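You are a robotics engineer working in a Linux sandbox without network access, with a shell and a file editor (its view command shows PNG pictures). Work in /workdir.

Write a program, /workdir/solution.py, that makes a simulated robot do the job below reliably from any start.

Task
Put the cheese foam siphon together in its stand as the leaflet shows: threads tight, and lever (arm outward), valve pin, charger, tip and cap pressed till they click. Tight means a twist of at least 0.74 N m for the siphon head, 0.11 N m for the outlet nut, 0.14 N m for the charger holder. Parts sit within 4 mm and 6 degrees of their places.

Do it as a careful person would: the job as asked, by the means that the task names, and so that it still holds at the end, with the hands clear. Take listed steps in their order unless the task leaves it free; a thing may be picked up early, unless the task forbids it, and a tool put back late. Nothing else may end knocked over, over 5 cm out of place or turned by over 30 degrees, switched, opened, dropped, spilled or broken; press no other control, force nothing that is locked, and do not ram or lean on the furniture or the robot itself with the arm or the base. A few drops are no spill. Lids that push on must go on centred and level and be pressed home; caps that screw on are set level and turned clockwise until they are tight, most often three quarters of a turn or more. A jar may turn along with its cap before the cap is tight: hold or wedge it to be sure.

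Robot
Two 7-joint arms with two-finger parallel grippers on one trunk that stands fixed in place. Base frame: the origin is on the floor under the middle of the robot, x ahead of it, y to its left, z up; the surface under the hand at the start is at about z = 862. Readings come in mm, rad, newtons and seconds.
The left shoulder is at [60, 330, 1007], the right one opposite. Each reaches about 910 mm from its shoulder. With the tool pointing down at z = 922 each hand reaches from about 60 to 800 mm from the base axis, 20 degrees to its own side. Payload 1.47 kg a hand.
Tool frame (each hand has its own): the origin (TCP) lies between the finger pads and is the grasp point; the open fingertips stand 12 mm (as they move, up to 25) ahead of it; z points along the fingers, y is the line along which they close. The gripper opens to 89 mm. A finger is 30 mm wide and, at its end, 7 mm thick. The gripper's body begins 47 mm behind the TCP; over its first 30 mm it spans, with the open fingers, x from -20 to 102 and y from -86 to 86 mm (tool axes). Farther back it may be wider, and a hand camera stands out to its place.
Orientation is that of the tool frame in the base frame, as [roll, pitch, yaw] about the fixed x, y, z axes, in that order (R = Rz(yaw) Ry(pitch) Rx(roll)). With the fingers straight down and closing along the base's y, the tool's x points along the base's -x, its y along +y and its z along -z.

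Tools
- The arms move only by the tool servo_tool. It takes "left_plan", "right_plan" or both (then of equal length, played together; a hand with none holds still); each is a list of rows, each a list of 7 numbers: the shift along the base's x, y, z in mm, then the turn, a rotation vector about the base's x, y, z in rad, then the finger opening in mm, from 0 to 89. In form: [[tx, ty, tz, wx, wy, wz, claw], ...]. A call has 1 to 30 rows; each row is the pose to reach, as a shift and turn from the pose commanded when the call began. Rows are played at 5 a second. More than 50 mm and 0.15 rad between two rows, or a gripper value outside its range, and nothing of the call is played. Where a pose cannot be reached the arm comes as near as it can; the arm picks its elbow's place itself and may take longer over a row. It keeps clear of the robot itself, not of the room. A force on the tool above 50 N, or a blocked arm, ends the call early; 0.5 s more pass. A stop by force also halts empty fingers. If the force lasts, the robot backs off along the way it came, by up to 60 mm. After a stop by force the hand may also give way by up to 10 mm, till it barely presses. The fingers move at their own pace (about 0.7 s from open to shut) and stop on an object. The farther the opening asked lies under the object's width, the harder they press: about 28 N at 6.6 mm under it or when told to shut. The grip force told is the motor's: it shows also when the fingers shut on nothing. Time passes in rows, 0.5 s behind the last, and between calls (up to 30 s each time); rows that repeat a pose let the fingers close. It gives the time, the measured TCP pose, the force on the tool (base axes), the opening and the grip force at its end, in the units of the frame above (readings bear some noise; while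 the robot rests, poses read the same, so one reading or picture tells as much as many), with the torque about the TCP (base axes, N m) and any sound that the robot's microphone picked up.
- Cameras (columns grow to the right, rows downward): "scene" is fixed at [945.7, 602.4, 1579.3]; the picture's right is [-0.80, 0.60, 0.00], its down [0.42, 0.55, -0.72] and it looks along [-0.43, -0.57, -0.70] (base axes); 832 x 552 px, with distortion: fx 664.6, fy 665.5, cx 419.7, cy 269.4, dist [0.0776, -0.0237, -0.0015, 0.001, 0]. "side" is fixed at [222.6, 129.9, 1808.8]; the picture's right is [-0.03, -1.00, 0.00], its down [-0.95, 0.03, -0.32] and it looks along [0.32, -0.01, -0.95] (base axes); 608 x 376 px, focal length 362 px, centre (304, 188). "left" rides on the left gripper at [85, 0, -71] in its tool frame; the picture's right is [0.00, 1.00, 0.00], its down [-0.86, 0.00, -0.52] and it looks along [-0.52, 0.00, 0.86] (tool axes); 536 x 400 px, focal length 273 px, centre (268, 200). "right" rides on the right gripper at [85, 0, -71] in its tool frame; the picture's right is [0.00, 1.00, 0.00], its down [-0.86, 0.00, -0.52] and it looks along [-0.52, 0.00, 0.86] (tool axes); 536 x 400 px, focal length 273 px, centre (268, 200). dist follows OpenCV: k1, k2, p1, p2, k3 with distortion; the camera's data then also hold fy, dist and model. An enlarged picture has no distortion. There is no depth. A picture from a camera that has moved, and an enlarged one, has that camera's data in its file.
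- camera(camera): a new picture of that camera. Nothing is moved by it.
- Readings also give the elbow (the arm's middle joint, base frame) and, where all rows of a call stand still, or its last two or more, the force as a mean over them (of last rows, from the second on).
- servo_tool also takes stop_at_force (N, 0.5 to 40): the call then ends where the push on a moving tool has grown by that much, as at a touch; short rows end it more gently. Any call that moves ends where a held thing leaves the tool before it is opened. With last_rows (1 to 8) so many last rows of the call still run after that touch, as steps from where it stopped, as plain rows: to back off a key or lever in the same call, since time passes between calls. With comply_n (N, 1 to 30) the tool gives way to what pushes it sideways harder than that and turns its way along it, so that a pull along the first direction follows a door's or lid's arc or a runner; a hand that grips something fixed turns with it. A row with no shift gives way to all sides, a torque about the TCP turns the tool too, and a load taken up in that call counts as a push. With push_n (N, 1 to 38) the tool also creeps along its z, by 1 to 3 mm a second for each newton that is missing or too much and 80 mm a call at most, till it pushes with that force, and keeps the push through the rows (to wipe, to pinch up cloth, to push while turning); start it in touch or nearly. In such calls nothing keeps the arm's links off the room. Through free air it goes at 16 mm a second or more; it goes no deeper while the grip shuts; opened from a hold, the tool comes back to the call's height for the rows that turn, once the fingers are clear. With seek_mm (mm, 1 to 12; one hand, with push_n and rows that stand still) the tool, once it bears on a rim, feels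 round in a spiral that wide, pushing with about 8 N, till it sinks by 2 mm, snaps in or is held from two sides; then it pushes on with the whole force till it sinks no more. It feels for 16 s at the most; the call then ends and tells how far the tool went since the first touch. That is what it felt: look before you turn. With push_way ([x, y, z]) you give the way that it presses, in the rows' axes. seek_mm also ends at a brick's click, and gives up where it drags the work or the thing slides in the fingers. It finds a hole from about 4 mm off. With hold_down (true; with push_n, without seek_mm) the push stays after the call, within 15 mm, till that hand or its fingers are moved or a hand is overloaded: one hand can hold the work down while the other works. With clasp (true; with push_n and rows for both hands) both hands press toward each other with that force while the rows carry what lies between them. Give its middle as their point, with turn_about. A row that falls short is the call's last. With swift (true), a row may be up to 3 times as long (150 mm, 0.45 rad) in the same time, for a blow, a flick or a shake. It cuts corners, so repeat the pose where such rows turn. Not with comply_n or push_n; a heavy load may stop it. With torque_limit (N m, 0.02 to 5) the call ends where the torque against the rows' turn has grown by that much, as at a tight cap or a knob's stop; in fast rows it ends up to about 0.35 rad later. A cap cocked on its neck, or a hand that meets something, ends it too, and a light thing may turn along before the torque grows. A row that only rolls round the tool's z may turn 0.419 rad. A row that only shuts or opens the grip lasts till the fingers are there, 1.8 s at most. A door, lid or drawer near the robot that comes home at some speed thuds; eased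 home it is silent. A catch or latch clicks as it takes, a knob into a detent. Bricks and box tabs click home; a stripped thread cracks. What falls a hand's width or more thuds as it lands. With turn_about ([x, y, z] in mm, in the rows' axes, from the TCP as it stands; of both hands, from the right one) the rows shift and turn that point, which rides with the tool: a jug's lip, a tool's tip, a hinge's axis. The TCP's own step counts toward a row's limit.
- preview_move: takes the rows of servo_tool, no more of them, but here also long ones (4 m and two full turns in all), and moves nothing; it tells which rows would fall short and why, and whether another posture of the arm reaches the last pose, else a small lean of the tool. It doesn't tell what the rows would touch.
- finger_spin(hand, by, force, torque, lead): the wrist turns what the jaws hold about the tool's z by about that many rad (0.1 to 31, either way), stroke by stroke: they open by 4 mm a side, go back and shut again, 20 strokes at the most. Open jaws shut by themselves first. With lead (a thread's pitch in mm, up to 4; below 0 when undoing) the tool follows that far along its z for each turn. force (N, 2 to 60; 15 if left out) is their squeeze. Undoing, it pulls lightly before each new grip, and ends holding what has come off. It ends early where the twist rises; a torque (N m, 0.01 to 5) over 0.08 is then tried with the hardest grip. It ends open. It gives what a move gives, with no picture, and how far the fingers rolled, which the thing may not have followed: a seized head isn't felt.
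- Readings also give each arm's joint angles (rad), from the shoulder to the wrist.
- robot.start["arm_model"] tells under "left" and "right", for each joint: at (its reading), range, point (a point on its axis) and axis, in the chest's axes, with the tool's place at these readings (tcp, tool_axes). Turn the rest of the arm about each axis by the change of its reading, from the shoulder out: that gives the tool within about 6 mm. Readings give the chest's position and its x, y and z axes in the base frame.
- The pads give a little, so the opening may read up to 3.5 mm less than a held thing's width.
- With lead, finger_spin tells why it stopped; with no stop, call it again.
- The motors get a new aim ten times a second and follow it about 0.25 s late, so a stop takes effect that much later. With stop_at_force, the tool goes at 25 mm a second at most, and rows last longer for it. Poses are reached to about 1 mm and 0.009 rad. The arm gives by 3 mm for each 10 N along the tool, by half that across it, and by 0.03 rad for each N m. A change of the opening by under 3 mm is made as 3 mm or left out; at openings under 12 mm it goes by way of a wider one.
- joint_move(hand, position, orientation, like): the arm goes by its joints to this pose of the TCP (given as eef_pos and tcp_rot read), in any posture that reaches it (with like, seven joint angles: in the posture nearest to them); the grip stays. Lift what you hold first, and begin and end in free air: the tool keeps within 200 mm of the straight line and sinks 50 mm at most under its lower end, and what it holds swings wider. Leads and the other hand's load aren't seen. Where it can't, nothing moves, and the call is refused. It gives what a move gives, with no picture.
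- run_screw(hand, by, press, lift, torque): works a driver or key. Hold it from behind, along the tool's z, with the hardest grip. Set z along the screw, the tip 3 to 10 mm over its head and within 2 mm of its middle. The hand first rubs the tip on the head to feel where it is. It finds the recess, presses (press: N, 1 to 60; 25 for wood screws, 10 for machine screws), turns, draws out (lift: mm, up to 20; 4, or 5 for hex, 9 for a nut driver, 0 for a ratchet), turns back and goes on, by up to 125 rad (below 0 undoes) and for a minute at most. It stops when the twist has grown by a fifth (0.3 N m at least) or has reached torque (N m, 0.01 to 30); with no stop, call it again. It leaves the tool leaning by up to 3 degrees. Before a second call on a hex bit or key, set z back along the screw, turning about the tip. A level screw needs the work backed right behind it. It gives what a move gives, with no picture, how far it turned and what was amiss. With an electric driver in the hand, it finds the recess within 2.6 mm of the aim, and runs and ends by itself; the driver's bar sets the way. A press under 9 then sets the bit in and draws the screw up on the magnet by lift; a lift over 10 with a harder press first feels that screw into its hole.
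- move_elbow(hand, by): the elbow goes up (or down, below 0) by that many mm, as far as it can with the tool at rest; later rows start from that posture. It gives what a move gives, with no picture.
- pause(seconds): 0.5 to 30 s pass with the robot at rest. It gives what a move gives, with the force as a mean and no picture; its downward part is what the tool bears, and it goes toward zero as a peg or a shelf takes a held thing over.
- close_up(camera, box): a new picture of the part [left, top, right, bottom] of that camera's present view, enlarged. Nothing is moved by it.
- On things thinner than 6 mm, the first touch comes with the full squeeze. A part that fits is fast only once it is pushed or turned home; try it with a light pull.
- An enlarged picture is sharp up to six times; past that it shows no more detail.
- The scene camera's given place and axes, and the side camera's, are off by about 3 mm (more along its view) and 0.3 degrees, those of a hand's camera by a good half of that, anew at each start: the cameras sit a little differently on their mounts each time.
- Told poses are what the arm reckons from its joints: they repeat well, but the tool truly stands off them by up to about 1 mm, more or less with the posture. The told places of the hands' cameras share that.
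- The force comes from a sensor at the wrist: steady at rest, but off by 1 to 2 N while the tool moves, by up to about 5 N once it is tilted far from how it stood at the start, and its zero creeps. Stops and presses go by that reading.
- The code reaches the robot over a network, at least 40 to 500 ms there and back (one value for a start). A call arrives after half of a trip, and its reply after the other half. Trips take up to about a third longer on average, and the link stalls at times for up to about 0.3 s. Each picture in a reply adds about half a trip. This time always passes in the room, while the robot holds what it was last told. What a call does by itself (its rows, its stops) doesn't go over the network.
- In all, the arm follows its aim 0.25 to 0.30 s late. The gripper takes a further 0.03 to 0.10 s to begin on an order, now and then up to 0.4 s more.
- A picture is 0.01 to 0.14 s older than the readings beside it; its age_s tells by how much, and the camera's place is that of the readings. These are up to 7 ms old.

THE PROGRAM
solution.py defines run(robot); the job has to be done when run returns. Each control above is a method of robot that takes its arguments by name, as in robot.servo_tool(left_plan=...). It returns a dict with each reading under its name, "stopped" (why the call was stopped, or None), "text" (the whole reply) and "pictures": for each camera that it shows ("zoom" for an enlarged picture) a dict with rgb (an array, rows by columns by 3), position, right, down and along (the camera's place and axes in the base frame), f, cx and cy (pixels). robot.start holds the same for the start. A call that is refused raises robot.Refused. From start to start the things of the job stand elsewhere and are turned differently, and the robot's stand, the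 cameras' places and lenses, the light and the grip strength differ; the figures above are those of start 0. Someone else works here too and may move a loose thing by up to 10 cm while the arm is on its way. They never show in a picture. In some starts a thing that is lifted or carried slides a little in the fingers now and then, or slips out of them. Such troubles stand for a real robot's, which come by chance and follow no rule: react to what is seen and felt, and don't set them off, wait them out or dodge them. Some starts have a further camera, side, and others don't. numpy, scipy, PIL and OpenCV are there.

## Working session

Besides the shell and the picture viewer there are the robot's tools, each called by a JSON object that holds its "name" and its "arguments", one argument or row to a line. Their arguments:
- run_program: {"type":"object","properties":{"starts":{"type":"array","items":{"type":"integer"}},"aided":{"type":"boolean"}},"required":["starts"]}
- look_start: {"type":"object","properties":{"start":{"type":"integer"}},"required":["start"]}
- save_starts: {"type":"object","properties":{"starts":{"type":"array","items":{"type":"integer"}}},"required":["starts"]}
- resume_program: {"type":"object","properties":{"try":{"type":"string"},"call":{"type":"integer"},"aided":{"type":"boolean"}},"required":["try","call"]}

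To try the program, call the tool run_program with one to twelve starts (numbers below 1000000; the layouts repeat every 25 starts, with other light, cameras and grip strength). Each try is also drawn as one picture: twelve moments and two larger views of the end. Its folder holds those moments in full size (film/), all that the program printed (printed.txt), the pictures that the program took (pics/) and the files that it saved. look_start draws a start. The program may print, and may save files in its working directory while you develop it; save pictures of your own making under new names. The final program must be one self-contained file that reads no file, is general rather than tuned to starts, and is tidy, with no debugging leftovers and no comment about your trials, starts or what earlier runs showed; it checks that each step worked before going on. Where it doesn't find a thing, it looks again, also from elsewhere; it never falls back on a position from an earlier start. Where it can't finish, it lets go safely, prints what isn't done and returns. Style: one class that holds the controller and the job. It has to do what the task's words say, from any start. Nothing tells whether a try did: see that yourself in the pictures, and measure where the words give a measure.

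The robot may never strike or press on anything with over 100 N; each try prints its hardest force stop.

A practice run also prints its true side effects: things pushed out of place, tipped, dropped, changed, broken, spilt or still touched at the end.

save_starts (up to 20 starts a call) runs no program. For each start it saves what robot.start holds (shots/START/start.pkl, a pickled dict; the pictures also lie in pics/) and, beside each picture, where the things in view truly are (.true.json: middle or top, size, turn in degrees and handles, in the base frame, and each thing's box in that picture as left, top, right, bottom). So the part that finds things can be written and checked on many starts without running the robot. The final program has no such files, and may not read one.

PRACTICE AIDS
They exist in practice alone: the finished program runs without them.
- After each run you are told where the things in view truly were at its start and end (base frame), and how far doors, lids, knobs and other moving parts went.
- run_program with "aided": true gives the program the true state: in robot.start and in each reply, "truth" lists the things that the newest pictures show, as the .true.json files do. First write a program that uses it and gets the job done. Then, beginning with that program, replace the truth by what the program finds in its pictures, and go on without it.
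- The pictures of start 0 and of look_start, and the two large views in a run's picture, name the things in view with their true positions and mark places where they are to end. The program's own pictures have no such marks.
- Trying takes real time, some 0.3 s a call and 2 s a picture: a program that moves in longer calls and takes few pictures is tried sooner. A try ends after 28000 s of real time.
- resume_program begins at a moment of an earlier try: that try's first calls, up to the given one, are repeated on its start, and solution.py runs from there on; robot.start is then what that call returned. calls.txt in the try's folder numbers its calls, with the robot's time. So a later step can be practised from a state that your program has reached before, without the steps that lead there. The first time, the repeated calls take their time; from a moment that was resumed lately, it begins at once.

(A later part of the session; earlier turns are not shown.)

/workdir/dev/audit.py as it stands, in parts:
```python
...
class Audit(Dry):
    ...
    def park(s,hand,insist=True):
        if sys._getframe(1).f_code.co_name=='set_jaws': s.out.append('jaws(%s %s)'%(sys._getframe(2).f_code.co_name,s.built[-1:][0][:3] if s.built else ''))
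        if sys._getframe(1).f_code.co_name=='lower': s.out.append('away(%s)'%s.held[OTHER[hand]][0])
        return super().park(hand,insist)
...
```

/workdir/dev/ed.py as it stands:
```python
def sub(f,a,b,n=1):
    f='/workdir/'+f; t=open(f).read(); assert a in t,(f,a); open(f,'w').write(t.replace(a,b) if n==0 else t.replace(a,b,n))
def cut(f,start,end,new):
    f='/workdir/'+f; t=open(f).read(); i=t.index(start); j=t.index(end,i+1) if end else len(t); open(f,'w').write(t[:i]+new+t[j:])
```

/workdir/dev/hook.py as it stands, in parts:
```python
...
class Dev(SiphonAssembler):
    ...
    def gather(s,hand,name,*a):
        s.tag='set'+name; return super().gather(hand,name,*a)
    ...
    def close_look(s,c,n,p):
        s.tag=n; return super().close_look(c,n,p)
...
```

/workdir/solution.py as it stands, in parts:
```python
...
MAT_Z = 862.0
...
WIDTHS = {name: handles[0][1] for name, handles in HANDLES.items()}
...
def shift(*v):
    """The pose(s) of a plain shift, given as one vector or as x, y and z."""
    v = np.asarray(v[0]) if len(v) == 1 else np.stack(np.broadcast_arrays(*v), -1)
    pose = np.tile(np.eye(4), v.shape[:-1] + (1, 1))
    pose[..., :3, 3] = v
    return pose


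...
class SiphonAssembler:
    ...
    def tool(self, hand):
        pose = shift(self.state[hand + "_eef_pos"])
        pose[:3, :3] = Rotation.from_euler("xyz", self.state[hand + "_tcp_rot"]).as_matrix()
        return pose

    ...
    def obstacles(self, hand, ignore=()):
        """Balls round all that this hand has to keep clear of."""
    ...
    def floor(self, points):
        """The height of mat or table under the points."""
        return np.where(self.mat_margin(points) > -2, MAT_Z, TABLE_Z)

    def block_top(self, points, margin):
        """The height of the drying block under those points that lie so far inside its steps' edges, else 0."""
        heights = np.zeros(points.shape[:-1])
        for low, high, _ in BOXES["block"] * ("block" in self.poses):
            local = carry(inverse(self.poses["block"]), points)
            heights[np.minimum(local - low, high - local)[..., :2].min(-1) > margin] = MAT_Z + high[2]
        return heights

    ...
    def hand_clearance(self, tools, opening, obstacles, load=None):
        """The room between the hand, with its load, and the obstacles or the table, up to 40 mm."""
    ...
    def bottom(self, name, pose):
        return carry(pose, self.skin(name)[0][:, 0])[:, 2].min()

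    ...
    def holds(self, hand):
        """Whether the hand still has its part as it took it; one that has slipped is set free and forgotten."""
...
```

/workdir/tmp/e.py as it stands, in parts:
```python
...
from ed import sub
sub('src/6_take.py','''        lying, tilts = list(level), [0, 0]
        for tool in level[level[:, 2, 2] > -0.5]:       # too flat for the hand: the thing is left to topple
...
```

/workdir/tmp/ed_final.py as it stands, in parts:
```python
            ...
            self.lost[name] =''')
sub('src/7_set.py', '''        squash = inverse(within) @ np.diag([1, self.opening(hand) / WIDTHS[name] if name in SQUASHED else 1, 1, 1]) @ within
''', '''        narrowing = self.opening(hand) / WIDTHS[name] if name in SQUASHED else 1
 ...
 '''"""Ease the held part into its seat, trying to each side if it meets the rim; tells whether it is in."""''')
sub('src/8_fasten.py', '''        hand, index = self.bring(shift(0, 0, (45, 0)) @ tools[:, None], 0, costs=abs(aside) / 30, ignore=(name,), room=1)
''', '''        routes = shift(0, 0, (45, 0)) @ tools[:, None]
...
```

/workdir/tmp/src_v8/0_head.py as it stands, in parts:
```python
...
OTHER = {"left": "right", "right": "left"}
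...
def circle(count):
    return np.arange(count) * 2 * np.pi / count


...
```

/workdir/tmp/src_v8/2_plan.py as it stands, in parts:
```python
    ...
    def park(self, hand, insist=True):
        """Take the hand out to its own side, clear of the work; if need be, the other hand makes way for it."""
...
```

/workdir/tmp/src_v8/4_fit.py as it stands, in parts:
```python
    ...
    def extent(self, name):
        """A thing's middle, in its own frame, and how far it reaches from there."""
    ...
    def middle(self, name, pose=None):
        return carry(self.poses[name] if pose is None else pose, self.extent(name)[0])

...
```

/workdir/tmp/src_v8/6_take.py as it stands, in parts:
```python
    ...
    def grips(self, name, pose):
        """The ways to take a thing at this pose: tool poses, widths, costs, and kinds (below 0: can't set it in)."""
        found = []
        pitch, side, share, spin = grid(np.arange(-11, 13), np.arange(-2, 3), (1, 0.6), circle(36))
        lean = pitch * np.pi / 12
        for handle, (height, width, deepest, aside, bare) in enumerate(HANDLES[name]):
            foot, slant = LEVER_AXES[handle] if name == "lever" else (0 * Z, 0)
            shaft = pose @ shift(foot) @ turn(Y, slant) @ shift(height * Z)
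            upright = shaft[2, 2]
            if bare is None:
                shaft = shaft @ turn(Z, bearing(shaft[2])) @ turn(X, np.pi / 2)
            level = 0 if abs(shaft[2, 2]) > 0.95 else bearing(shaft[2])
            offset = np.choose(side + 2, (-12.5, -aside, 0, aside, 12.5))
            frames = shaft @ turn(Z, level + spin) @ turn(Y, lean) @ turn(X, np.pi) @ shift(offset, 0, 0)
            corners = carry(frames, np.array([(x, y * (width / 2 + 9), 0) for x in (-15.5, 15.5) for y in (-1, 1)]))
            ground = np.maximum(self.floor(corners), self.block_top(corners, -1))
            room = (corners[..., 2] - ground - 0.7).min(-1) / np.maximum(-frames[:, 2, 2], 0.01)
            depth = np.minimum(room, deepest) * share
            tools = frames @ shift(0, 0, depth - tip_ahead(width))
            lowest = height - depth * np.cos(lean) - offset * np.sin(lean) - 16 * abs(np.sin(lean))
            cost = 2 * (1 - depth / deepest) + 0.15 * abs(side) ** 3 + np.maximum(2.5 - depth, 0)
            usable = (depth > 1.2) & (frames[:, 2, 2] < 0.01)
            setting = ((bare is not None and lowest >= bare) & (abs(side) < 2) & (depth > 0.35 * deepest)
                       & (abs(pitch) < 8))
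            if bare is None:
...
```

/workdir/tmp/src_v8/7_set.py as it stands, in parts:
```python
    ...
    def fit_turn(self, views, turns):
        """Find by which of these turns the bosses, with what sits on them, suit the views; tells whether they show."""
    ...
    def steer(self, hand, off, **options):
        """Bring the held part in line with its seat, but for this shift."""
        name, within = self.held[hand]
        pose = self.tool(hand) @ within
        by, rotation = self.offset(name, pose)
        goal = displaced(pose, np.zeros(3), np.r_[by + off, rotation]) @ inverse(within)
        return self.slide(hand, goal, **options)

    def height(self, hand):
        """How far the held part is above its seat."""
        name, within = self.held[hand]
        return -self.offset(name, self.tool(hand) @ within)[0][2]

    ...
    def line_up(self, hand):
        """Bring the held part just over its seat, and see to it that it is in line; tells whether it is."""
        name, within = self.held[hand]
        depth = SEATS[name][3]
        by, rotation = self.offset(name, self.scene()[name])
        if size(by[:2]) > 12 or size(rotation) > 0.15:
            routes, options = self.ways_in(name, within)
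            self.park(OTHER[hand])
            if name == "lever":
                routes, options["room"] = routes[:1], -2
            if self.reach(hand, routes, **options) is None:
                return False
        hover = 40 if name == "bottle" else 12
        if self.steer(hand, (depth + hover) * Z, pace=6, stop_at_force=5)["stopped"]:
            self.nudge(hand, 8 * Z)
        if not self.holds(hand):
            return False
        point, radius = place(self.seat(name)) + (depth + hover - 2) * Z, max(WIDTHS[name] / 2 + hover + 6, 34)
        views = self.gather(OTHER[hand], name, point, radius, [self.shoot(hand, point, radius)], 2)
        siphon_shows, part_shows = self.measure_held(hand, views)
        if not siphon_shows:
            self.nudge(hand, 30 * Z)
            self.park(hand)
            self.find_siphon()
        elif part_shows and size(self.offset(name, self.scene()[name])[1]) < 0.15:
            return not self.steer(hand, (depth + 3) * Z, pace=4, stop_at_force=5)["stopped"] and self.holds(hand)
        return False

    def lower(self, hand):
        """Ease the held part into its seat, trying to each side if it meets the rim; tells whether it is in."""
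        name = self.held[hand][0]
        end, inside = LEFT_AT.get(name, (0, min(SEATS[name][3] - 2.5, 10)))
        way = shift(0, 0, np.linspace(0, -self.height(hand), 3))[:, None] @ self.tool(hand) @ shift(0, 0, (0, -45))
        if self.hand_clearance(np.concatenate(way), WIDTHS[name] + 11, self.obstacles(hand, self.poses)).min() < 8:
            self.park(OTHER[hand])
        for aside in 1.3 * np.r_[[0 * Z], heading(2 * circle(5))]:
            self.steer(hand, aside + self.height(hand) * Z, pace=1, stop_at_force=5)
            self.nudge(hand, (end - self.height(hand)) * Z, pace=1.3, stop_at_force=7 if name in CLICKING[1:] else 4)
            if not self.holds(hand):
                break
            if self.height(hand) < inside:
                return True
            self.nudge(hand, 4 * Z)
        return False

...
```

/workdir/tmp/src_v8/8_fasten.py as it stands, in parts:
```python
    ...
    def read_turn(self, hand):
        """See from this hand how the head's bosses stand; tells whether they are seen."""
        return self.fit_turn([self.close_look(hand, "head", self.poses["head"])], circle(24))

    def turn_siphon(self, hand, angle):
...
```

View /workdir/tmp/o287.jpg

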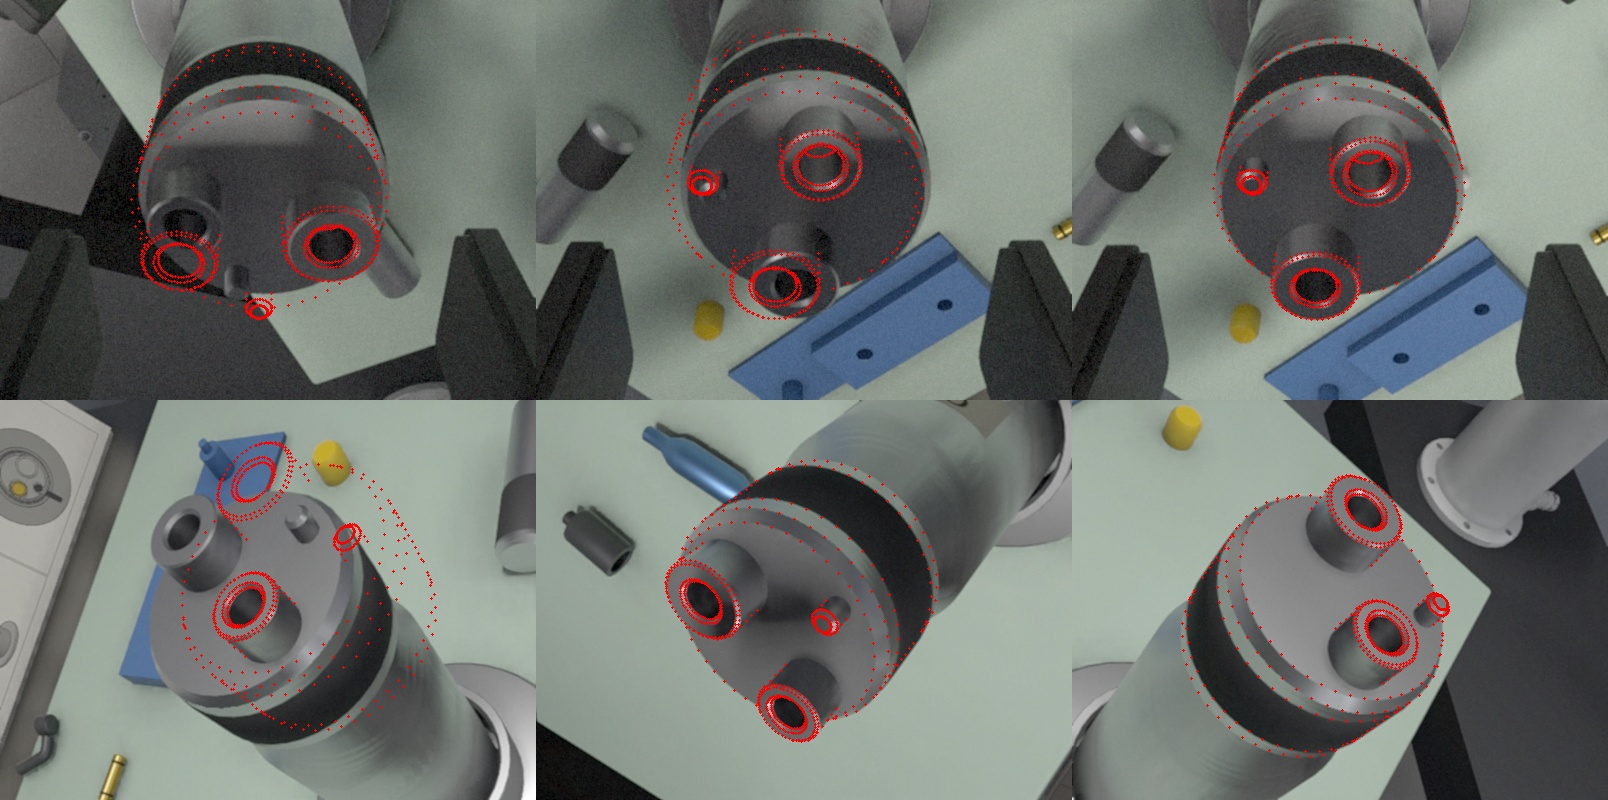

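```bash
cd /workdir; python - <<'E'
import sys; sys.path.insert(0,'dev')
from ed import sub
sub('src/8_fasten.py','''        """See from this hand how the head's bosses stand; tells whether they are seen."""
        return self.fit_turn([self.close_look(hand, "head", self.poses["head"])], circle(24))
''','''        """See how the head's bosses stand, from this hand or else from aside; tells whether they are seen."""
        if self.fit_turn([self.close_look(hand, "head", self.poses["head"])], circle(24)):
            return True
        for looker in (OTHER[hand], hand):
            self.park(OTHER[looker])
            views = self.gather(looker, "head", self.middle("head"), self.extent("head")[1] + 12, [], 2)
            if views and self.fit_turn(views, circle(24)):
                return True
        return False
''')
E
cat dev/hook.py dev/e7.py; sed -n 140,152p src/0_head.py; sed -n 238,247p src/0_head.py
```

```text
import time, pickle, traceback, sys
np.set_printoptions(precision=2,suppress=True,linewidth=170)
def truth_pose(n,t):
    c=np.array(t['centre'],float); a=np.radians(t['yaw']); H=t['size'][2]
    if n=='leaflet': return shift(c[0],c[1],850)@turn(Z,a+np.pi/2)@shift(-95.5,0,0)@turn(Y,LEAFLET_LEAN)
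    if t['tilt']<30 and n!='lever': return shift(c-H/2*Z)@turn(Z,a)
    if n=='lever': return shift(c)@turn(Z,a-np.radians(22.5)+np.pi)@turn(X,-np.pi/2)@shift(-12.7,0,5)
    a+={'nut':-np.pi/2,'pin':-np.pi/2,'charger':np.pi}.get(n,0)
    return shift(c)@turn(Z,a)@turn(Y,np.pi/2)@shift(0,0,-H/2)
class Dev(SiphonAssembler):
    verbose=False
    def __init__(s,robot):
        s.truth={}; s.snaps={}; s.n=0; s.calls=0; s.tag=''; s.t0=time.time(); s.tcall=0
        super().__init__(robot); s.jot(robot.start)
    def jot(s,r):
        for t in r.get('truth') or []:
            n=t['name'].split()[-1]; o=s.truth.get(n); s.truth[n]=t
            if o and n in getattr(s,'poses',{}) and size(np.subtract(o['centre'],t['centre']))>6 and size(s.middle(n)-t['centre'])>7: print('   MOVED',n,o['centre'],t['centre'],'tilt',t['tilt'],'call',s.calls)
    def tr(s,*names):
        for n in names:
            t=s.truth.get(n)
            if t: print('      truth',n,t['centre'],'yaw',t['yaw'],'tilt',t['tilt'],t['foot_top_z'])
    def snap(s):
        d={k:v for k,v in s.__dict__.items() if k not in('robot','state','cache','lenses','snaps')}
        d['lenses']={c:dict(p,rgb=p['rgb'].shape) for c,p in s.lenses.items()}
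        d['state']={k:v for k,v in s.state.items() if k.startswith(HANDS)}
        s.snaps[s.calls]=pickle.dumps(d)
    @classmethod
    def resumed(c,robot):
        import base64,zlib
        s=c.__new__(c); s.__dict__.update(pickle.loads(zlib.decompress(base64.b64decode(SNAP))))
        for p in s.lenses.values(): p['rgb']=np.zeros(p['rgb'],np.uint8)
        s.robot=robot; s.state=dict(robot.start); s.cache={}; s.snaps={}; s.t0=time.time(); s.tcall=0; s.jot(robot.start)
        return s
    def peek(s,*names):
        s.command('camera',camera='scene'); s.tr(*names)
    def measure(s,name,pose,spread,views):
        p=SEATS[name][0]; b=s.poses[p]; s.sc=[]; q,score=super().measure(name,pose,spread,views); sc=np.reshape(s.sc,(-1,2))[-len(views):]
        print('   measure',name,[v['id'] for v in views],'score %.2f'%np.sort(sc,0)[-2:].mean(0).min(),'part moved',s.middle(name,q)-s.middle(name,pose),twist(pose,q),'siphon moved',place(s.poses[p]-b),twist(b,s.poses[p])[2:],'offset',*s.offset(name,q),s.err(name,q),s.err(p,s.poses[p]),*sc.T)
        return q,score
    sc=[]
    def sight(s,*a):
        g=super().sight(*a); s.sc=s.sc[-20:]+[g['score']]; return g
    def gather(s,hand,name,*a):
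        s.tag='set'+name; return super().gather(hand,name,*a)
    def command(s,control,**k):
        s.snap(); t=time.time(); s.calls+=1
        try: r=super().command(control,**k)
        except s.robot.Refused as e:
            print('#%d REFUSED'%s.calls,control,k.get('hand'),np.array(k.get('position',0)),e); s.calls-=1; raise
        s.jot(r); s.tcall+=time.time()-t
        if control in('camera','close_up'):
            if 'heard' in r['text']: print('#%d'%s.calls,control,re.findall('heard.*',r['text']))
            return r
        h=k.get('hand') or ('left' if 'left_plan' in k else 'right')
        extra=[l[:230] for l in r['text'].split('\n') if not l.startswith(('clock','chest','left_','right_','left joints allow','right joints allow'))]
        f=sys._getframe(1); who=[]
        while f and len(who)<3:
            if f.f_code.co_name not in('nudge','slide','swing','<genexpr>','reach','command','wrapper'): who.append(f.f_code.co_name)
            f=f.f_back
        o={a:(round(b,2) if isinstance(b,float) else b) for a,b in k.items() if not a.endswith('plan') and a not in('like','position','orientation','hand','push_way','turn_about')}
        if control=='joint_move':
            d=abs(s.joints(h)-k['like']).max()
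            print('#%d t%.0f %s %s jm'%(s.calls,r['clock'],'<'.join(who[:2]),h[0]),np.array(k['position']).round(),'q',s.joints(h).round(1),'DEV %.2f'%d if d>0.25 else '',*extra)
        else:
            F=lambda v,d=1:','.join('%g'%(round(float(x),d)+0) for x in v)
            row=k[h+'_plan'][-1] if control=='servo_tool' else None
            print('#%d t%.0f %s %s'%(s.calls,r['clock'],'<'.join(who[:2]),h[0]),'%s r%.2f c%.0f'%(F(row[:3]),size(np.array(row[3:6])),row[6]) if row else control,*['%s=%s'%(a[:4],b) for a,b in o.items()],'->',F(r[h+'_eef_pos']),'F',F(r[h+'_contact_force']),'M',F(r[h+'_ft_torque'],2),'w%g g%.0f'%(r[h+'_gripper_width'],r[h+'_grasp_force']),'(%.0fs)'%(time.time()-t),*[e.replace('the force on the tool changed by as much as was asked','touch').replace("; the commanded pose now lies on the row's line, as far along as the tool got",'') for e in extra])
        return r
    def develop(s,camera,picture):
        v=super().develop(camera,picture); s.n+=1; v['id']=s.n
        d=dict(v,truth=dict(s.truth),poses=dict(s.poses),held=dict(s.held),mat=s.mat,built=list(s.built),mount_error=dict(s.mount_error),mat_colour=dict(s.mat_colour))
        d['rgb']=cv2.imencode('.png',v['rgb'])[1]
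        pickle.dump(d,open('v%03d_%s_%s.pkl'%(s.n,camera,s.tag),'wb'))
        return v
    def err(s,n,pose):
        t=s.truth.get(n)
        if not t: return ''
        c=carry(pose,np.array([12.3,0,-5.3]) if n=='lever' else np.array([0,0,162.]) if n=='leaflet' else t['size'][2]/2*Z)
        return 'err %s tilt %.0f/%d'%((c-t['centre']).round(1),np.degrees(np.arccos(np.clip(pose[2,2],-1,1))),t['tilt'])
    def note(s,g,n):
        ok=super().note(g,n)
        if 'pose' not in g: print('   NOT seen',g); return ok
        print('   seen' if ok else '   NOT seen',g['name'],'v%s'%g.get('view',{}).get('id'),'worth %.2f score %.2f shown %.2f'%(g['worth'],g['score'],g['shown']),s.middle(g['name'],g['pose']).round(1),s.err(g['name'],g['pose']))
        return ok
    def close_look(s,c,n,p):
        s.tag=n; return super().close_look(c,n,p)
    def scan(s,c):
        s.tag='scan'; return super().scan(c)
for _m in 'work move_stand point_lever install relay put_down fetch pick line_up lower set_in screw press sits hunt calibrate turn_siphon examine plan_pick steady crown turn_over'.split():
    def wrapper(s,*a,_m=_m):
        if _m in('install','relay'): print('=====' if _m=='install' else '~~~~~',a[0],'call',s.calls,'real %.0f'%(time.time()-s.t0))
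        n=a[0] if a and isinstance(a[0],str) else ''
        if n in HANDS and s.held[n]: n=s.held[n][0]
        try: r=getattr(SiphonAssembler,_m)(s,*a)
        except Exception:
            if _m=='work': traceback.print_exc(file=sys.stdout)
            raise
        if _m=='work': return
        if _m!='plan_pick' or sys._getframe(1).f_code.co_name!='put_down': print('  >',_m,n,bool(r) if isinstance(r,dict) else r,'FAILED' if not r else '',s.mount_error[n] if _m=='calibrate' else '')
        if _m in('lower','sits','press','put_down'): s.peek(n)
        return r
    setattr(Dev,_m,wrapper)
def finish(s):
    s.snap(); pickle.dump(s.snaps,open('snaps.pkl','wb'))
    import resource; print('real %.0f s, in calls %.0f s, cpu %.0f s, pictures %d, %d MB'%(time.time()-s.t0,s.tcall,time.process_time(),s.n,resource.getrusage(0).ru_maxrss/1000)); print(' '*2400)
def run(robot):
    s=Dev.resumed(robot) if 'SNAP' in globals() else Dev(robot)
    try:
        if s.done:
            s.done+=itertools.takewhile(s.install,PARTS[len(s.done):]); s.withdraw(); print(s.done)
        else: s.run()
        s.peek(*PARTS)
    except Exception: traceback.print_exc(file=sys.stdout)
    finish(s)
    "tip": ("nut", 36 * Z, 0, 8), "cap": ("tip", 23 * Z, 0, 10),
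}
SQUASHED = {"gasket": 28}
# Parts that are let go over their seat: (the height aimed at, the height from which they drop in).
LEFT_AT = {"sieve": (3.5, 10), "gasket": (3.5, 6.3)}
CLICKING = ("lever", "pin", "charger", "tip", "cap")
EASY_REACH = 520
EASY_PICK = 6.0
STROKE = -3.6
CROWN = {"head": 14, "nut": 20, "holder": 54}
TIGHT = {"head": 0.74, "nut": 0.11, "holder": 0.14}


def tip_ahead(opening):
    """How far the fingertips stand ahead of the TCP at this opening."""
    return np.sqrt(55.0 ** 2 - (opening / 2 - 9) ** 2) - 30.0


def lifted(tool):
    """The tool's pose once it has lifted what it has gripped."""
    return shift(60 * unit(2 * Z - axis(tool))) @ tool
```

```bash
cd /workdir; dev/mk e7
```

```text
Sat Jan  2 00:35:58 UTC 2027
```

{"name": "run_program", "arguments": {
  "starts": [287]
}}

```text
start 287: the program ran to its end; ended at 1265 s after 756 calls; force stops 0; side effects: none; picture: runs/059_start287/film.png
truly, at the start (base frame, mm): siphon stand middle [466.0, -16.0, 881.0], turned 128.0 degrees; siphon bottle middle [793.0, 115.0, 934.0], turned 70.0 degrees; neck sieve middle [558.0, 59.0, 871.0], turned 176.0 degrees; head gasket middle [720.0, 197.0, 867.0], turned 120.0 degrees; siphon head middle [659.0, 52.0, 884.0], turned 132.0 degrees; siphon lever middle [672.0, -196.0, 868.0], turned -99.0 degrees; brass valve pin middle [626.0, -136.0, 866.0], turned 138.0 degrees; outlet nut middle [723.0, -45.0, 873.0], turned 27.0 degrees; gas charger middle [620.0, -53.0, 871.0], turned -55.0 degrees; charger holder middle [356.0, -114.0, 875.0], turned 53.0 degrees; foam tip middle [522.0, -107.0, 871.0], turned -4.0 degrees; tip cap middle [421.0, -216.0, 871.0], turned -58.0 degrees; small drying block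 middle [511.0, -228.0, 878.0], turned -135.0 degrees
truly, at the end (base frame, mm): siphon stand middle [466.0, -16.0, 881.0], turned 128.0 degrees; siphon bottle middle [466.0, -16.0, 942.0], turned -173.0 degrees; neck sieve middle [466.0, -16.0, 1010.0], turned -23.0 degrees; head gasket middle [466.0, -15.0, 1018.0], turned -90.0 degrees; siphon head middle [466.0, -16.0, 1025.0], turned 114.0 degrees; siphon lever middle [498.0, -5.0, 1031.0], turned 115.0 degrees; brass valve pin middle [473.0, -32.0, 1050.0], turned -93.0 degrees; outlet nut middle [473.0, -32.0, 1057.0], turned 157.0 degrees; gas charger middle [460.0, -2.0, 1067.0], turned 93.0 degrees; charger holder middle [460.0, -2.0, 1074.0], turned 119.0 degrees; foam tip middle [473.0, -32.0, 1088.0], turned -82.0 degrees; tip cap middle [473.0, -32.0, 1104.0], turned 30.0 degrees; small drying block middle [511.0, -228.0, 878.0], turned -135.0 degrees
1  0. ] 
The siphon is put together.
real 1669 s, in calls 1389 s, cpu 279 s, pictures 131, 510 MB
```

```bash
cd /workdir; dev/mk; R=$(ls -d runs/*_start287 | tail -1); echo $R; grep -n "calibrate \(left\|right\)\|tight\|FAILED\|=====" $R/printed.txt | cut -c1-150; awk '/===== lever/{f=1} /===== pin/{f=0} f' $R/printed.txt | grep -v " jm " | cut -c1-200 | head -70
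```

```text
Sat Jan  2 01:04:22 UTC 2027
runs/059_start287
53:  > calibrate left None FAILED [ 2.89  2.2  -2.05]
73:  > calibrate right None FAILED [-0.67 -1.25 -3.52]
84:===== bottle call 96 real 254
131:===== sieve call 134 real 323
171:===== gasket call 170 real 373
217:===== head call 207 real 444
296:The head is tight at 1.09 N m.
316:===== lever call 297 real 672
366:  > sits lever False FAILED 
388:===== pin call 365 real 777
442:===== nut call 415 real 865
511:The nut is tight at 0.18 N m.
525:===== charger call 491 real 1056
582:===== holder call 542 real 1174
649:The holder is tight at 0.23 N m.
663:===== tip call 616 real 1386
707:  > lower tip False FAILED 
749:===== cap call 699 real 1570
===== lever call 297 real 672
  > plan_pick lever (np.float64(1.4373459304070657), 'right', np.int64(1890), 16)  
#298 t515 set_jaws<crown r 0,0,0 r0.00 c68 -> 429,-29.8,1126.7 F 0.1,-0.5,0.3 M 0.01,0.02,0.03 w68 g0 (1s)
#300 t518 crown<turn_siphon r -0.5,0,-14.7 r0.00 c68 -> 464.4,-17.1,1069 F 0.1,0.1,0.2 M 0.01,0.02,0.01 w68 g0 (0s)
#302 t520 crown<turn_siphon r 0.1,-0.7,-30.5 r0.01 c68 stop=6 -> 464.3,-17.8,1037.5 F 0.2,0.3,-0.1 M -0.05,0.04,0 w68 g0 (1s)
  > crown right -1.5707963267948966  
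#303 t522 turn_siphon<face r 0,0,0 r0.00 c0 -> 464.6,-18,1038 F -0.2,1,-0.2 M 0.05,-0.01,0.01 w57.6 g28 (2s)
#304 t525 turn_siphon<face r 0,0,0 r1.57 c0 -> 465.4,-17.5,1038.1 F 0.9,0.9,-0.2 M 0.1,-0.16,0.02 w57.6 g28 (5s)
#305 t526 turn_siphon<face r 0,0,0 r0.00 c68 -> 464.3,-18.5,1038.3 F 0,0.2,-0.2 M 0,0.01,0 w68.4 g0 (1s)
#306 t529 turn_siphon<face r 0,0,0 r1.57 c68 -> 465,-18.5,1038.3 F -0.3,-0.1,-0.1 M 0.05,-0.03,0.01 w68.4 g0 (1s)
#307 t530 turn_siphon<face r 0,0,0 r0.00 c0 -> 464.7,-17.8,1038 F 0.3,0.7,-0.2 M -0.03,0.05,0.01 w57.6 g28 (2s)
#308 t533 turn_siphon<face r 0,0,0 r1.57 c0 -> 465,-18.1,1038.2 F 0.8,1.2,0.1 M -0.02,-0.05,0.01 w57.6 g28 (5s)
#309 t534 turn_siphon<face r 0,0,0 r0.00 c68 -> 464.9,-18,1038.1 F -0.1,0.4,0 M -0.03,0,0 w68.4 g0 (1s)
#310 t536 turn_siphon<face r 0,0,55 r0.00 c68 -> 464.5,-17.9,1092.5 F 0.4,0.1,-0.5 M 0.01,0.05,0 w68.4 g0 (0s)
  > turn_siphon right True  
#312 t538 set_jaws<pick r 0,0,0 r0.00 c24 -> 464.3,-18,1092.7 F 0.1,0.3,-0.4 M -0.03,0.03,0 w24.1 g0 (1s)
   seen lever v78 worth 0.82 score 0.59 shown 1.00 [ 672.3 -198.3  866.3] 
#316 t545 close_in<pick r 4.7,-1.2,-35.2 r0.09 c24 stop=6 -> 697.7,-191.2,913 F -0.2,0.3,0 M -0.03,-0.03,0 w24.1 g0 (1s)
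#317 t546 close_in<pick r -1,-0.7,-22.6 r0.00 c24 stop=6 -> 696.5,-192.4,890.7 F -0.1,-0.1,0 M 0.02,-0.01,0.01 w24.1 g0 (1s)
#318 t548 close_in<pick r 0.2,0.5,-3.3 r0.00 c24 stop=6 -> 696.4,-192,887.2 F -0.1,0,0.1 M 0.01,-0.04,0.01 w24.1 g0 (1s)
#319 t549 close_in<pick r 0,0,0 r0.00 c0 -> 696.3,-192.2,887.3 F -0.1,-0.1,-0.2 M 0.04,0.01,0.01 w8.5 g28 (1s)
#320 t551 pick<fetch r 0,0,60 r0.00 c0 -> 695.9,-192,947.3 F 0.1,0,-0.4 M 0,0.02,0 w8.5 g28 (1s)
  > pick lever True  
  > fetch lever right  
#324 t558 steer<line_up r -0.3,-0.4,-28.2 r0.00 c0 stop=5 -> 517.3,-20.7,1030.8 F -0.5,-0.9,1.5 M -0.29,-0.24,-0.07 w8.5 g28 (1s)
   measure lever [79, 80, 81] score 0.48 part moved [-0.54 -1.14  0.16] [-0.03  0.04  0.01] siphon moved [ 0.66 -0.36 -0.21] [-0.] offset [  1.22   0.88 -20.34] [ 0.03 -0.04 -0.02]   [0.48 0.53 0.46] 
#331 t571 steer<line_up r 1.9,0.8,-9.4 r0.05 c0 stop=5 -> 519.3,-19.5,1021.6 F -0.4,-0.7,1.5 M -0.29,-0.23,-0.05 w8.5 g28 (3s)
  > line_up lever True  
#332 t572 steer<lower r 0,-0.4,0 r0.00 c0 stop=5 -> 519.4,-19.5,1021.6 F -0.5,-0.7,1.5 M -0.29,-0.24,-0.07 w8.5 g28 (1s)
#333 t574 lower<set_in r 0,0,-9.8 r0.00 c0 stop=4 -> 519.3,-20,1013 F -0.5,-1.2,4.1 M -0.29,-0.15,-0.07 w8.5 g28 (2s)
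  > lower lever True  
#335 t576 let_go<set_in r 0,0,0 r0.00 c14 -> 519,-19.9,1011.8 F -0.8,-1,1.8 M -0.35,-0.25,-0.13 w14.4 g0 (1s)
#336 t577 let_go<set_in r 4.9,2.1,-15.1 r0.00 c14 stop=4 -> 524.4,-18.4,996.5 F -0.4,-0.8,1.9 M -0.35,-0.25,-0.07 w14.4 g0 (1s)
#337 t578 let_go<set_in r 0,0,0 r0.00 c20 -> 524.4,-18.4,996.6 F -0.5,-0.7,1.8 M -0.34,-0.25,-0.08 w19.2 g0 (1s)
#338 t580 let_go<set_in r 11.5,-43.4,-3.1 r0.00 c20 -> 535.3,-61.8,992.4 F -0.7,-0.6,1.7 M -0.3,-0.25,-0.1 w19.2 g0 (1s)
  > set_in lever True  
   measure lever [82, 83] score 0.61 part moved [-0.92 -0.06  0.43] [-0.04  0.09  0.01] siphon moved [-0.13  0.19 -0.07] [0.] offset [ 0.29  0.14 -1.63] [ 0.04 -0.09 -0.01]   [0.63 0.59] [0.72 0.68]
  > sits lever False FAILED 
  > point_lever  True  
#346 t593 set_jaws<bring l 0,0,0 r0.00 c0 -> 486.1,-25.1,1111.6 F 0.1,-0.2,-0.2 M 0.06,0.03,0 w0 g22 (1s)
#349 t597 press<fasten l -0.2,-0.2,-35.6 r0.00 c0 stop=5 -> 485.1,-13.5,1078.9 F 0.3,0,0 M 0.02,0.06,0 w0 g23 (1s)
#350 t599 press<fasten l 0,0,-11.5 r0.00 c0 stop=4 -> 485.6,-13.2,1070.5 F -0.3,0.3,4.2 M 0.07,0.08,0 w0 g21 (2s)
#351 t601 press<fasten l 0,0,0 r0.00 c0 push=14 -> 486.1,-13.6,1070.1 F -1,1.5,14.6 M 0.1,0.06,0 w0 g22 (3s)
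#352 t603 press<fasten l 0,0,0 r0.00 c0 push=26 -> 487.1,-13.5,1069.1 F -2.4,3.1,26.4 M 0.19,0.12,-0.07 w0 g22 (3s) heard: snap
#353 t605 press<fasten l 0,0,0 r0.00 c0 push=38 -> 487.9,-13.8,1068.9 F -2.4,4.3,37.4 M 0.27,0.11,-0.11 w0 g22 (3s)
The lever is pressed home, with a click.
#354 t606 press<fasten l 0,0,68.2 r0.00 c0 -> 484.9,-13.2,1107.6 F 0.3,-0.1,-0.1 M 0.03,0.04,-0.01 w0 g23 (2s)
  > press lever True  
#358 t612 set_jaws<observe r 0,0,0 r0.00 c89 -> 367.2,-498.2,1156.6 F 0.2,0,-0.1 M 0.01,0.03,0.01 w88.8 g0 (1s)
   measure lever [85, 86] score 0.54 part moved [ 0.36  0.06 -0.13] [ 0.  0. -0.] siphon moved [ 0.22  0.16 -0.02] [-0.01] offset [-0.06 -0.03  0.12] [-0.   -0.   -0.01]   [0.5  0.58] [0.56 0.71]
  > sits lever True  
  > install lever True  
```

```bash
cd /workdir; sed -n '296,315p' runs/059_start287/printed.txt | cut -c1-130; grep -c "bottom(name, pose)" src/6_take.py; python - <<'E'
import sys; sys.path.insert(0,'dev')
from ed import sub
sub('src/6_take.py','''        lean = pitch * np.pi / 12
''','''        lean, base = pitch * np.pi / 12, min(self.bottom(name, pose), MAT_Z)
''')
sub('src/6_take.py','''            ground = np.maximum(self.floor(corners), self.block_top(corners, -1))
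''','''            ground = np.maximum(self.floor(corners), self.block_top(corners, -1)).clip(base)
''')
E
dev/mk; awk 'length>120' solution.py; diff tmp/final_v8.py solution.py; dev/auditall 12 1 16 18
```

```text
The head is tight at 1.09 N m.
#277 t480 screw<fasten r 0,0,45 r0.00 c68 -> 465.3,-17.1,1079.1 F 0.2,0.1,-0.1 M -0.01,0.03,-0.01 w68.4 g0 (2s)
#278 t481 let_go<screw l 0,0,0 r0.00 c72 -> 469.6,-9.7,952.4 F -0.8,0.7,0.1 M -0.04,-0.05,0.13 w70.9 g0 (1s)
#279 t482 let_go<screw l 35.5,60.3,0.3 r0.00 c72 -> 505.4,50.9,952.6 F -0.6,0.5,-0.3 M -0.08,-0.02,0.09 w70.9 g0 (1s)
#281 t486 park<read_turn r jm [ 492. -296. 1198.] q [ 0.3 -0.1 -0.2  1.4 -0.   1.8  0.1] 
#282 t488 park<read_turn r jm [ 367. -498. 1157.] q [-0.5 -0.4 -0.   1.9 -0.   1.7  0. ] 
#283 t489 set_jaws<observe l 0,0,0 r0.00 c89 -> 504.7,50.4,952.8 F -0.4,0.7,0.1 M -0.03,-0.05,0.08 w88.8 g0 (1s)
#284 t491 observe<gather l jm [ 495.   82. 1054.] q [ 0.2 -0.1 -0.   2.1  1.   1.2 -2.6] 
#286 t494 observe<gather l jm [ 500.   51. 1057.] q [ 0.2  0.3 -0.   1.7  1.   1.7 -1.6] 
  > screw head True  
#288 t498 park<sits l jm [ 481.  281. 1093.] q [-0.1 -0.  -0.1  1.8  0.5  1.7 -0.8] 
#289 t500 park<sits l jm [ 367.  498. 1157.] q [-0.5 -0.4 -0.   1.9 -0.   1.7  0. ] 
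#290 t502 set_jaws<observe r 0,0,0 r0.00 c89 -> 367.5,-497.9,1156.6 F 0.1,0.5,-0.1 M -0.06,0.03,0.01 w88.8 g0 (1s)
#291 t505 observe<gather r jm [ 497. -293. 1147.] q [ 0.1 -0.   0.   1.5 -0.1  1.7 -0.5] 
#292 t507 observe<gather r jm [ 463.    2. 1106.] q [ 0.8  0.3  0.   1.2 -0.2  1.8 -1. ] 
#294 t510 observe<gather r jm [ 477.  -18. 1129.] q [ 0.7 -0.1  0.1  1.8 -0.4  1.2 -1.7] 
#295 t512 observe<gather r jm [ 429.  -31. 1127.] q [ 0.8 -0.5 -0.   2.4 -0.5  0.6 -2.4] 
   measure head [74, 75] score 0.43 part moved [-0.41  0.68  0.16] [0.   0.   0.01] siphon moved [-0.62  0.56 -0.11] [0.] offset [
  > sits head True  
  > install head True  
1
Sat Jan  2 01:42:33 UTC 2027
1339c1339
<         lean = pitch * np.pi / 12
---
>         lean, base = pitch * np.pi / 12, min(self.bottom(name, pose), MAT_Z)
1350c1350
<             ground = np.maximum(self.floor(corners), self.block_top(corners, -1))
---
>             ground = np.maximum(self.floor(corners), self.block_top(corners, -1)).clip(base)
1975,1976c1975,1983
<         """See from this hand how the head's bosses stand; tells whether they are seen."""
<         return self.fit_turn([self.close_look(hand, "head", self.poses["head"])], circle(24))
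---
>         """See how the head's bosses stand, from this hand or else from aside; tells whether they are seen."""
>         if self.fit_turn([self.close_look(hand, "head", self.poses["head"])], circle(24)):
>             return True
>         for looker in (OTHER[hand], hand):
>             self.park(OTHER[looker])
>             views = self.gather(looker, "head", self.middle("head"), self.extent("head")[1] + 12, [], 2)
>             if views and self.fit_turn(views, circle(24)):
>                 return True
>         return False
12 ...........c 449
1 [491. -41.] ........jaws(bring cha) ...c 492
16 ~hea r2.4/-15 [544. 142.] .HIT(line_up bottle>other -5) away(bottle) ......| cha r8.0/105 ~cha r3.8/850 ....c 508
18 ~cap r1.3/0 [468.  12.] ....| lev -inf/0! ~lev l5.8/4895 .....| tip r6.3/90 ~tip r1.9/-90 ..c 517
```

```bash
cd /workdir; python - <<'E'
import sys; sys.path.insert(0,'dev')
from ed import sub
sub('src/7_set.py','''        way = shift(0, 0, np.linspace(0, -self.height(hand), 3))[:, None] @ self.tool(hand) @ shift(0, 0, (0, -45))
        if self.hand_clearance(np.concatenate(way), WIDTHS[name] + 11, self.obstacles(hand, self.poses)).min() < 8:
            self.park(OTHER[hand])
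''','')
sub('src/7_set.py','''            return not self.steer(hand, (depth + 3) * Z, pace=4, stop_at_force=5)["stopped"] and self.holds(hand)
        return False
''','''            self.clear_way(hand)
            return not self.steer(hand, (depth + 3) * Z, pace=4, stop_at_force=5)["stopped"] and self.holds(hand)
        return False

    def clear_way(self, hand):
        """Take the other hand away if it is near to where this one goes down with its part and draws back."""
        way = shift(0, 0, np.linspace(0, -self.height(hand), 4))[:, None] @ self.tool(hand) @ shift(0, 0, (0, -45))
        opening = WIDTHS[self.held[hand][0]] + 11
        if self.hand_clearance(np.concatenate(way), opening, self.obstacles(hand, self.poses)).min() < 8:
            self.park(OTHER[hand])
''')
E
sed -i "s/co_name=='lower': s.out.append('away/co_name=='clear_way': s.out.append('away/" dev/audit.py
dev/auditall 16 3 20 6; dev/mk; awk 'length>120' solution.py; cp solution.py tmp/final_v9.py; rm -rf tmp/src_v9; cp -r src tmp/src_v9; grep -c "Dev\|truth" solution.py
```

```text
16 ~hea r2.4/-15 [544. 142.] .away(bottle) ......| cha r8.0/105 ~cha r3.8/850 ....c 509
3 ...........c 451
6 .......| cha -inf/0! ~cha -inf/0! FAIL-make_room | cha -inf/0! ~cha -inf/0! FAIL-make_room | cha -inf/0! ~cha -inf/0! FAIL-make_room | cha -inf/0! ~cha -inf/0! FAIL-make_room | cha -inf/0! Not fitted: charger, holder, tip, cap c 283
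20 ~cha r1.9/90 [497. -47.] .away(bottle) ..........c 496
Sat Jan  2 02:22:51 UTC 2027
0
```

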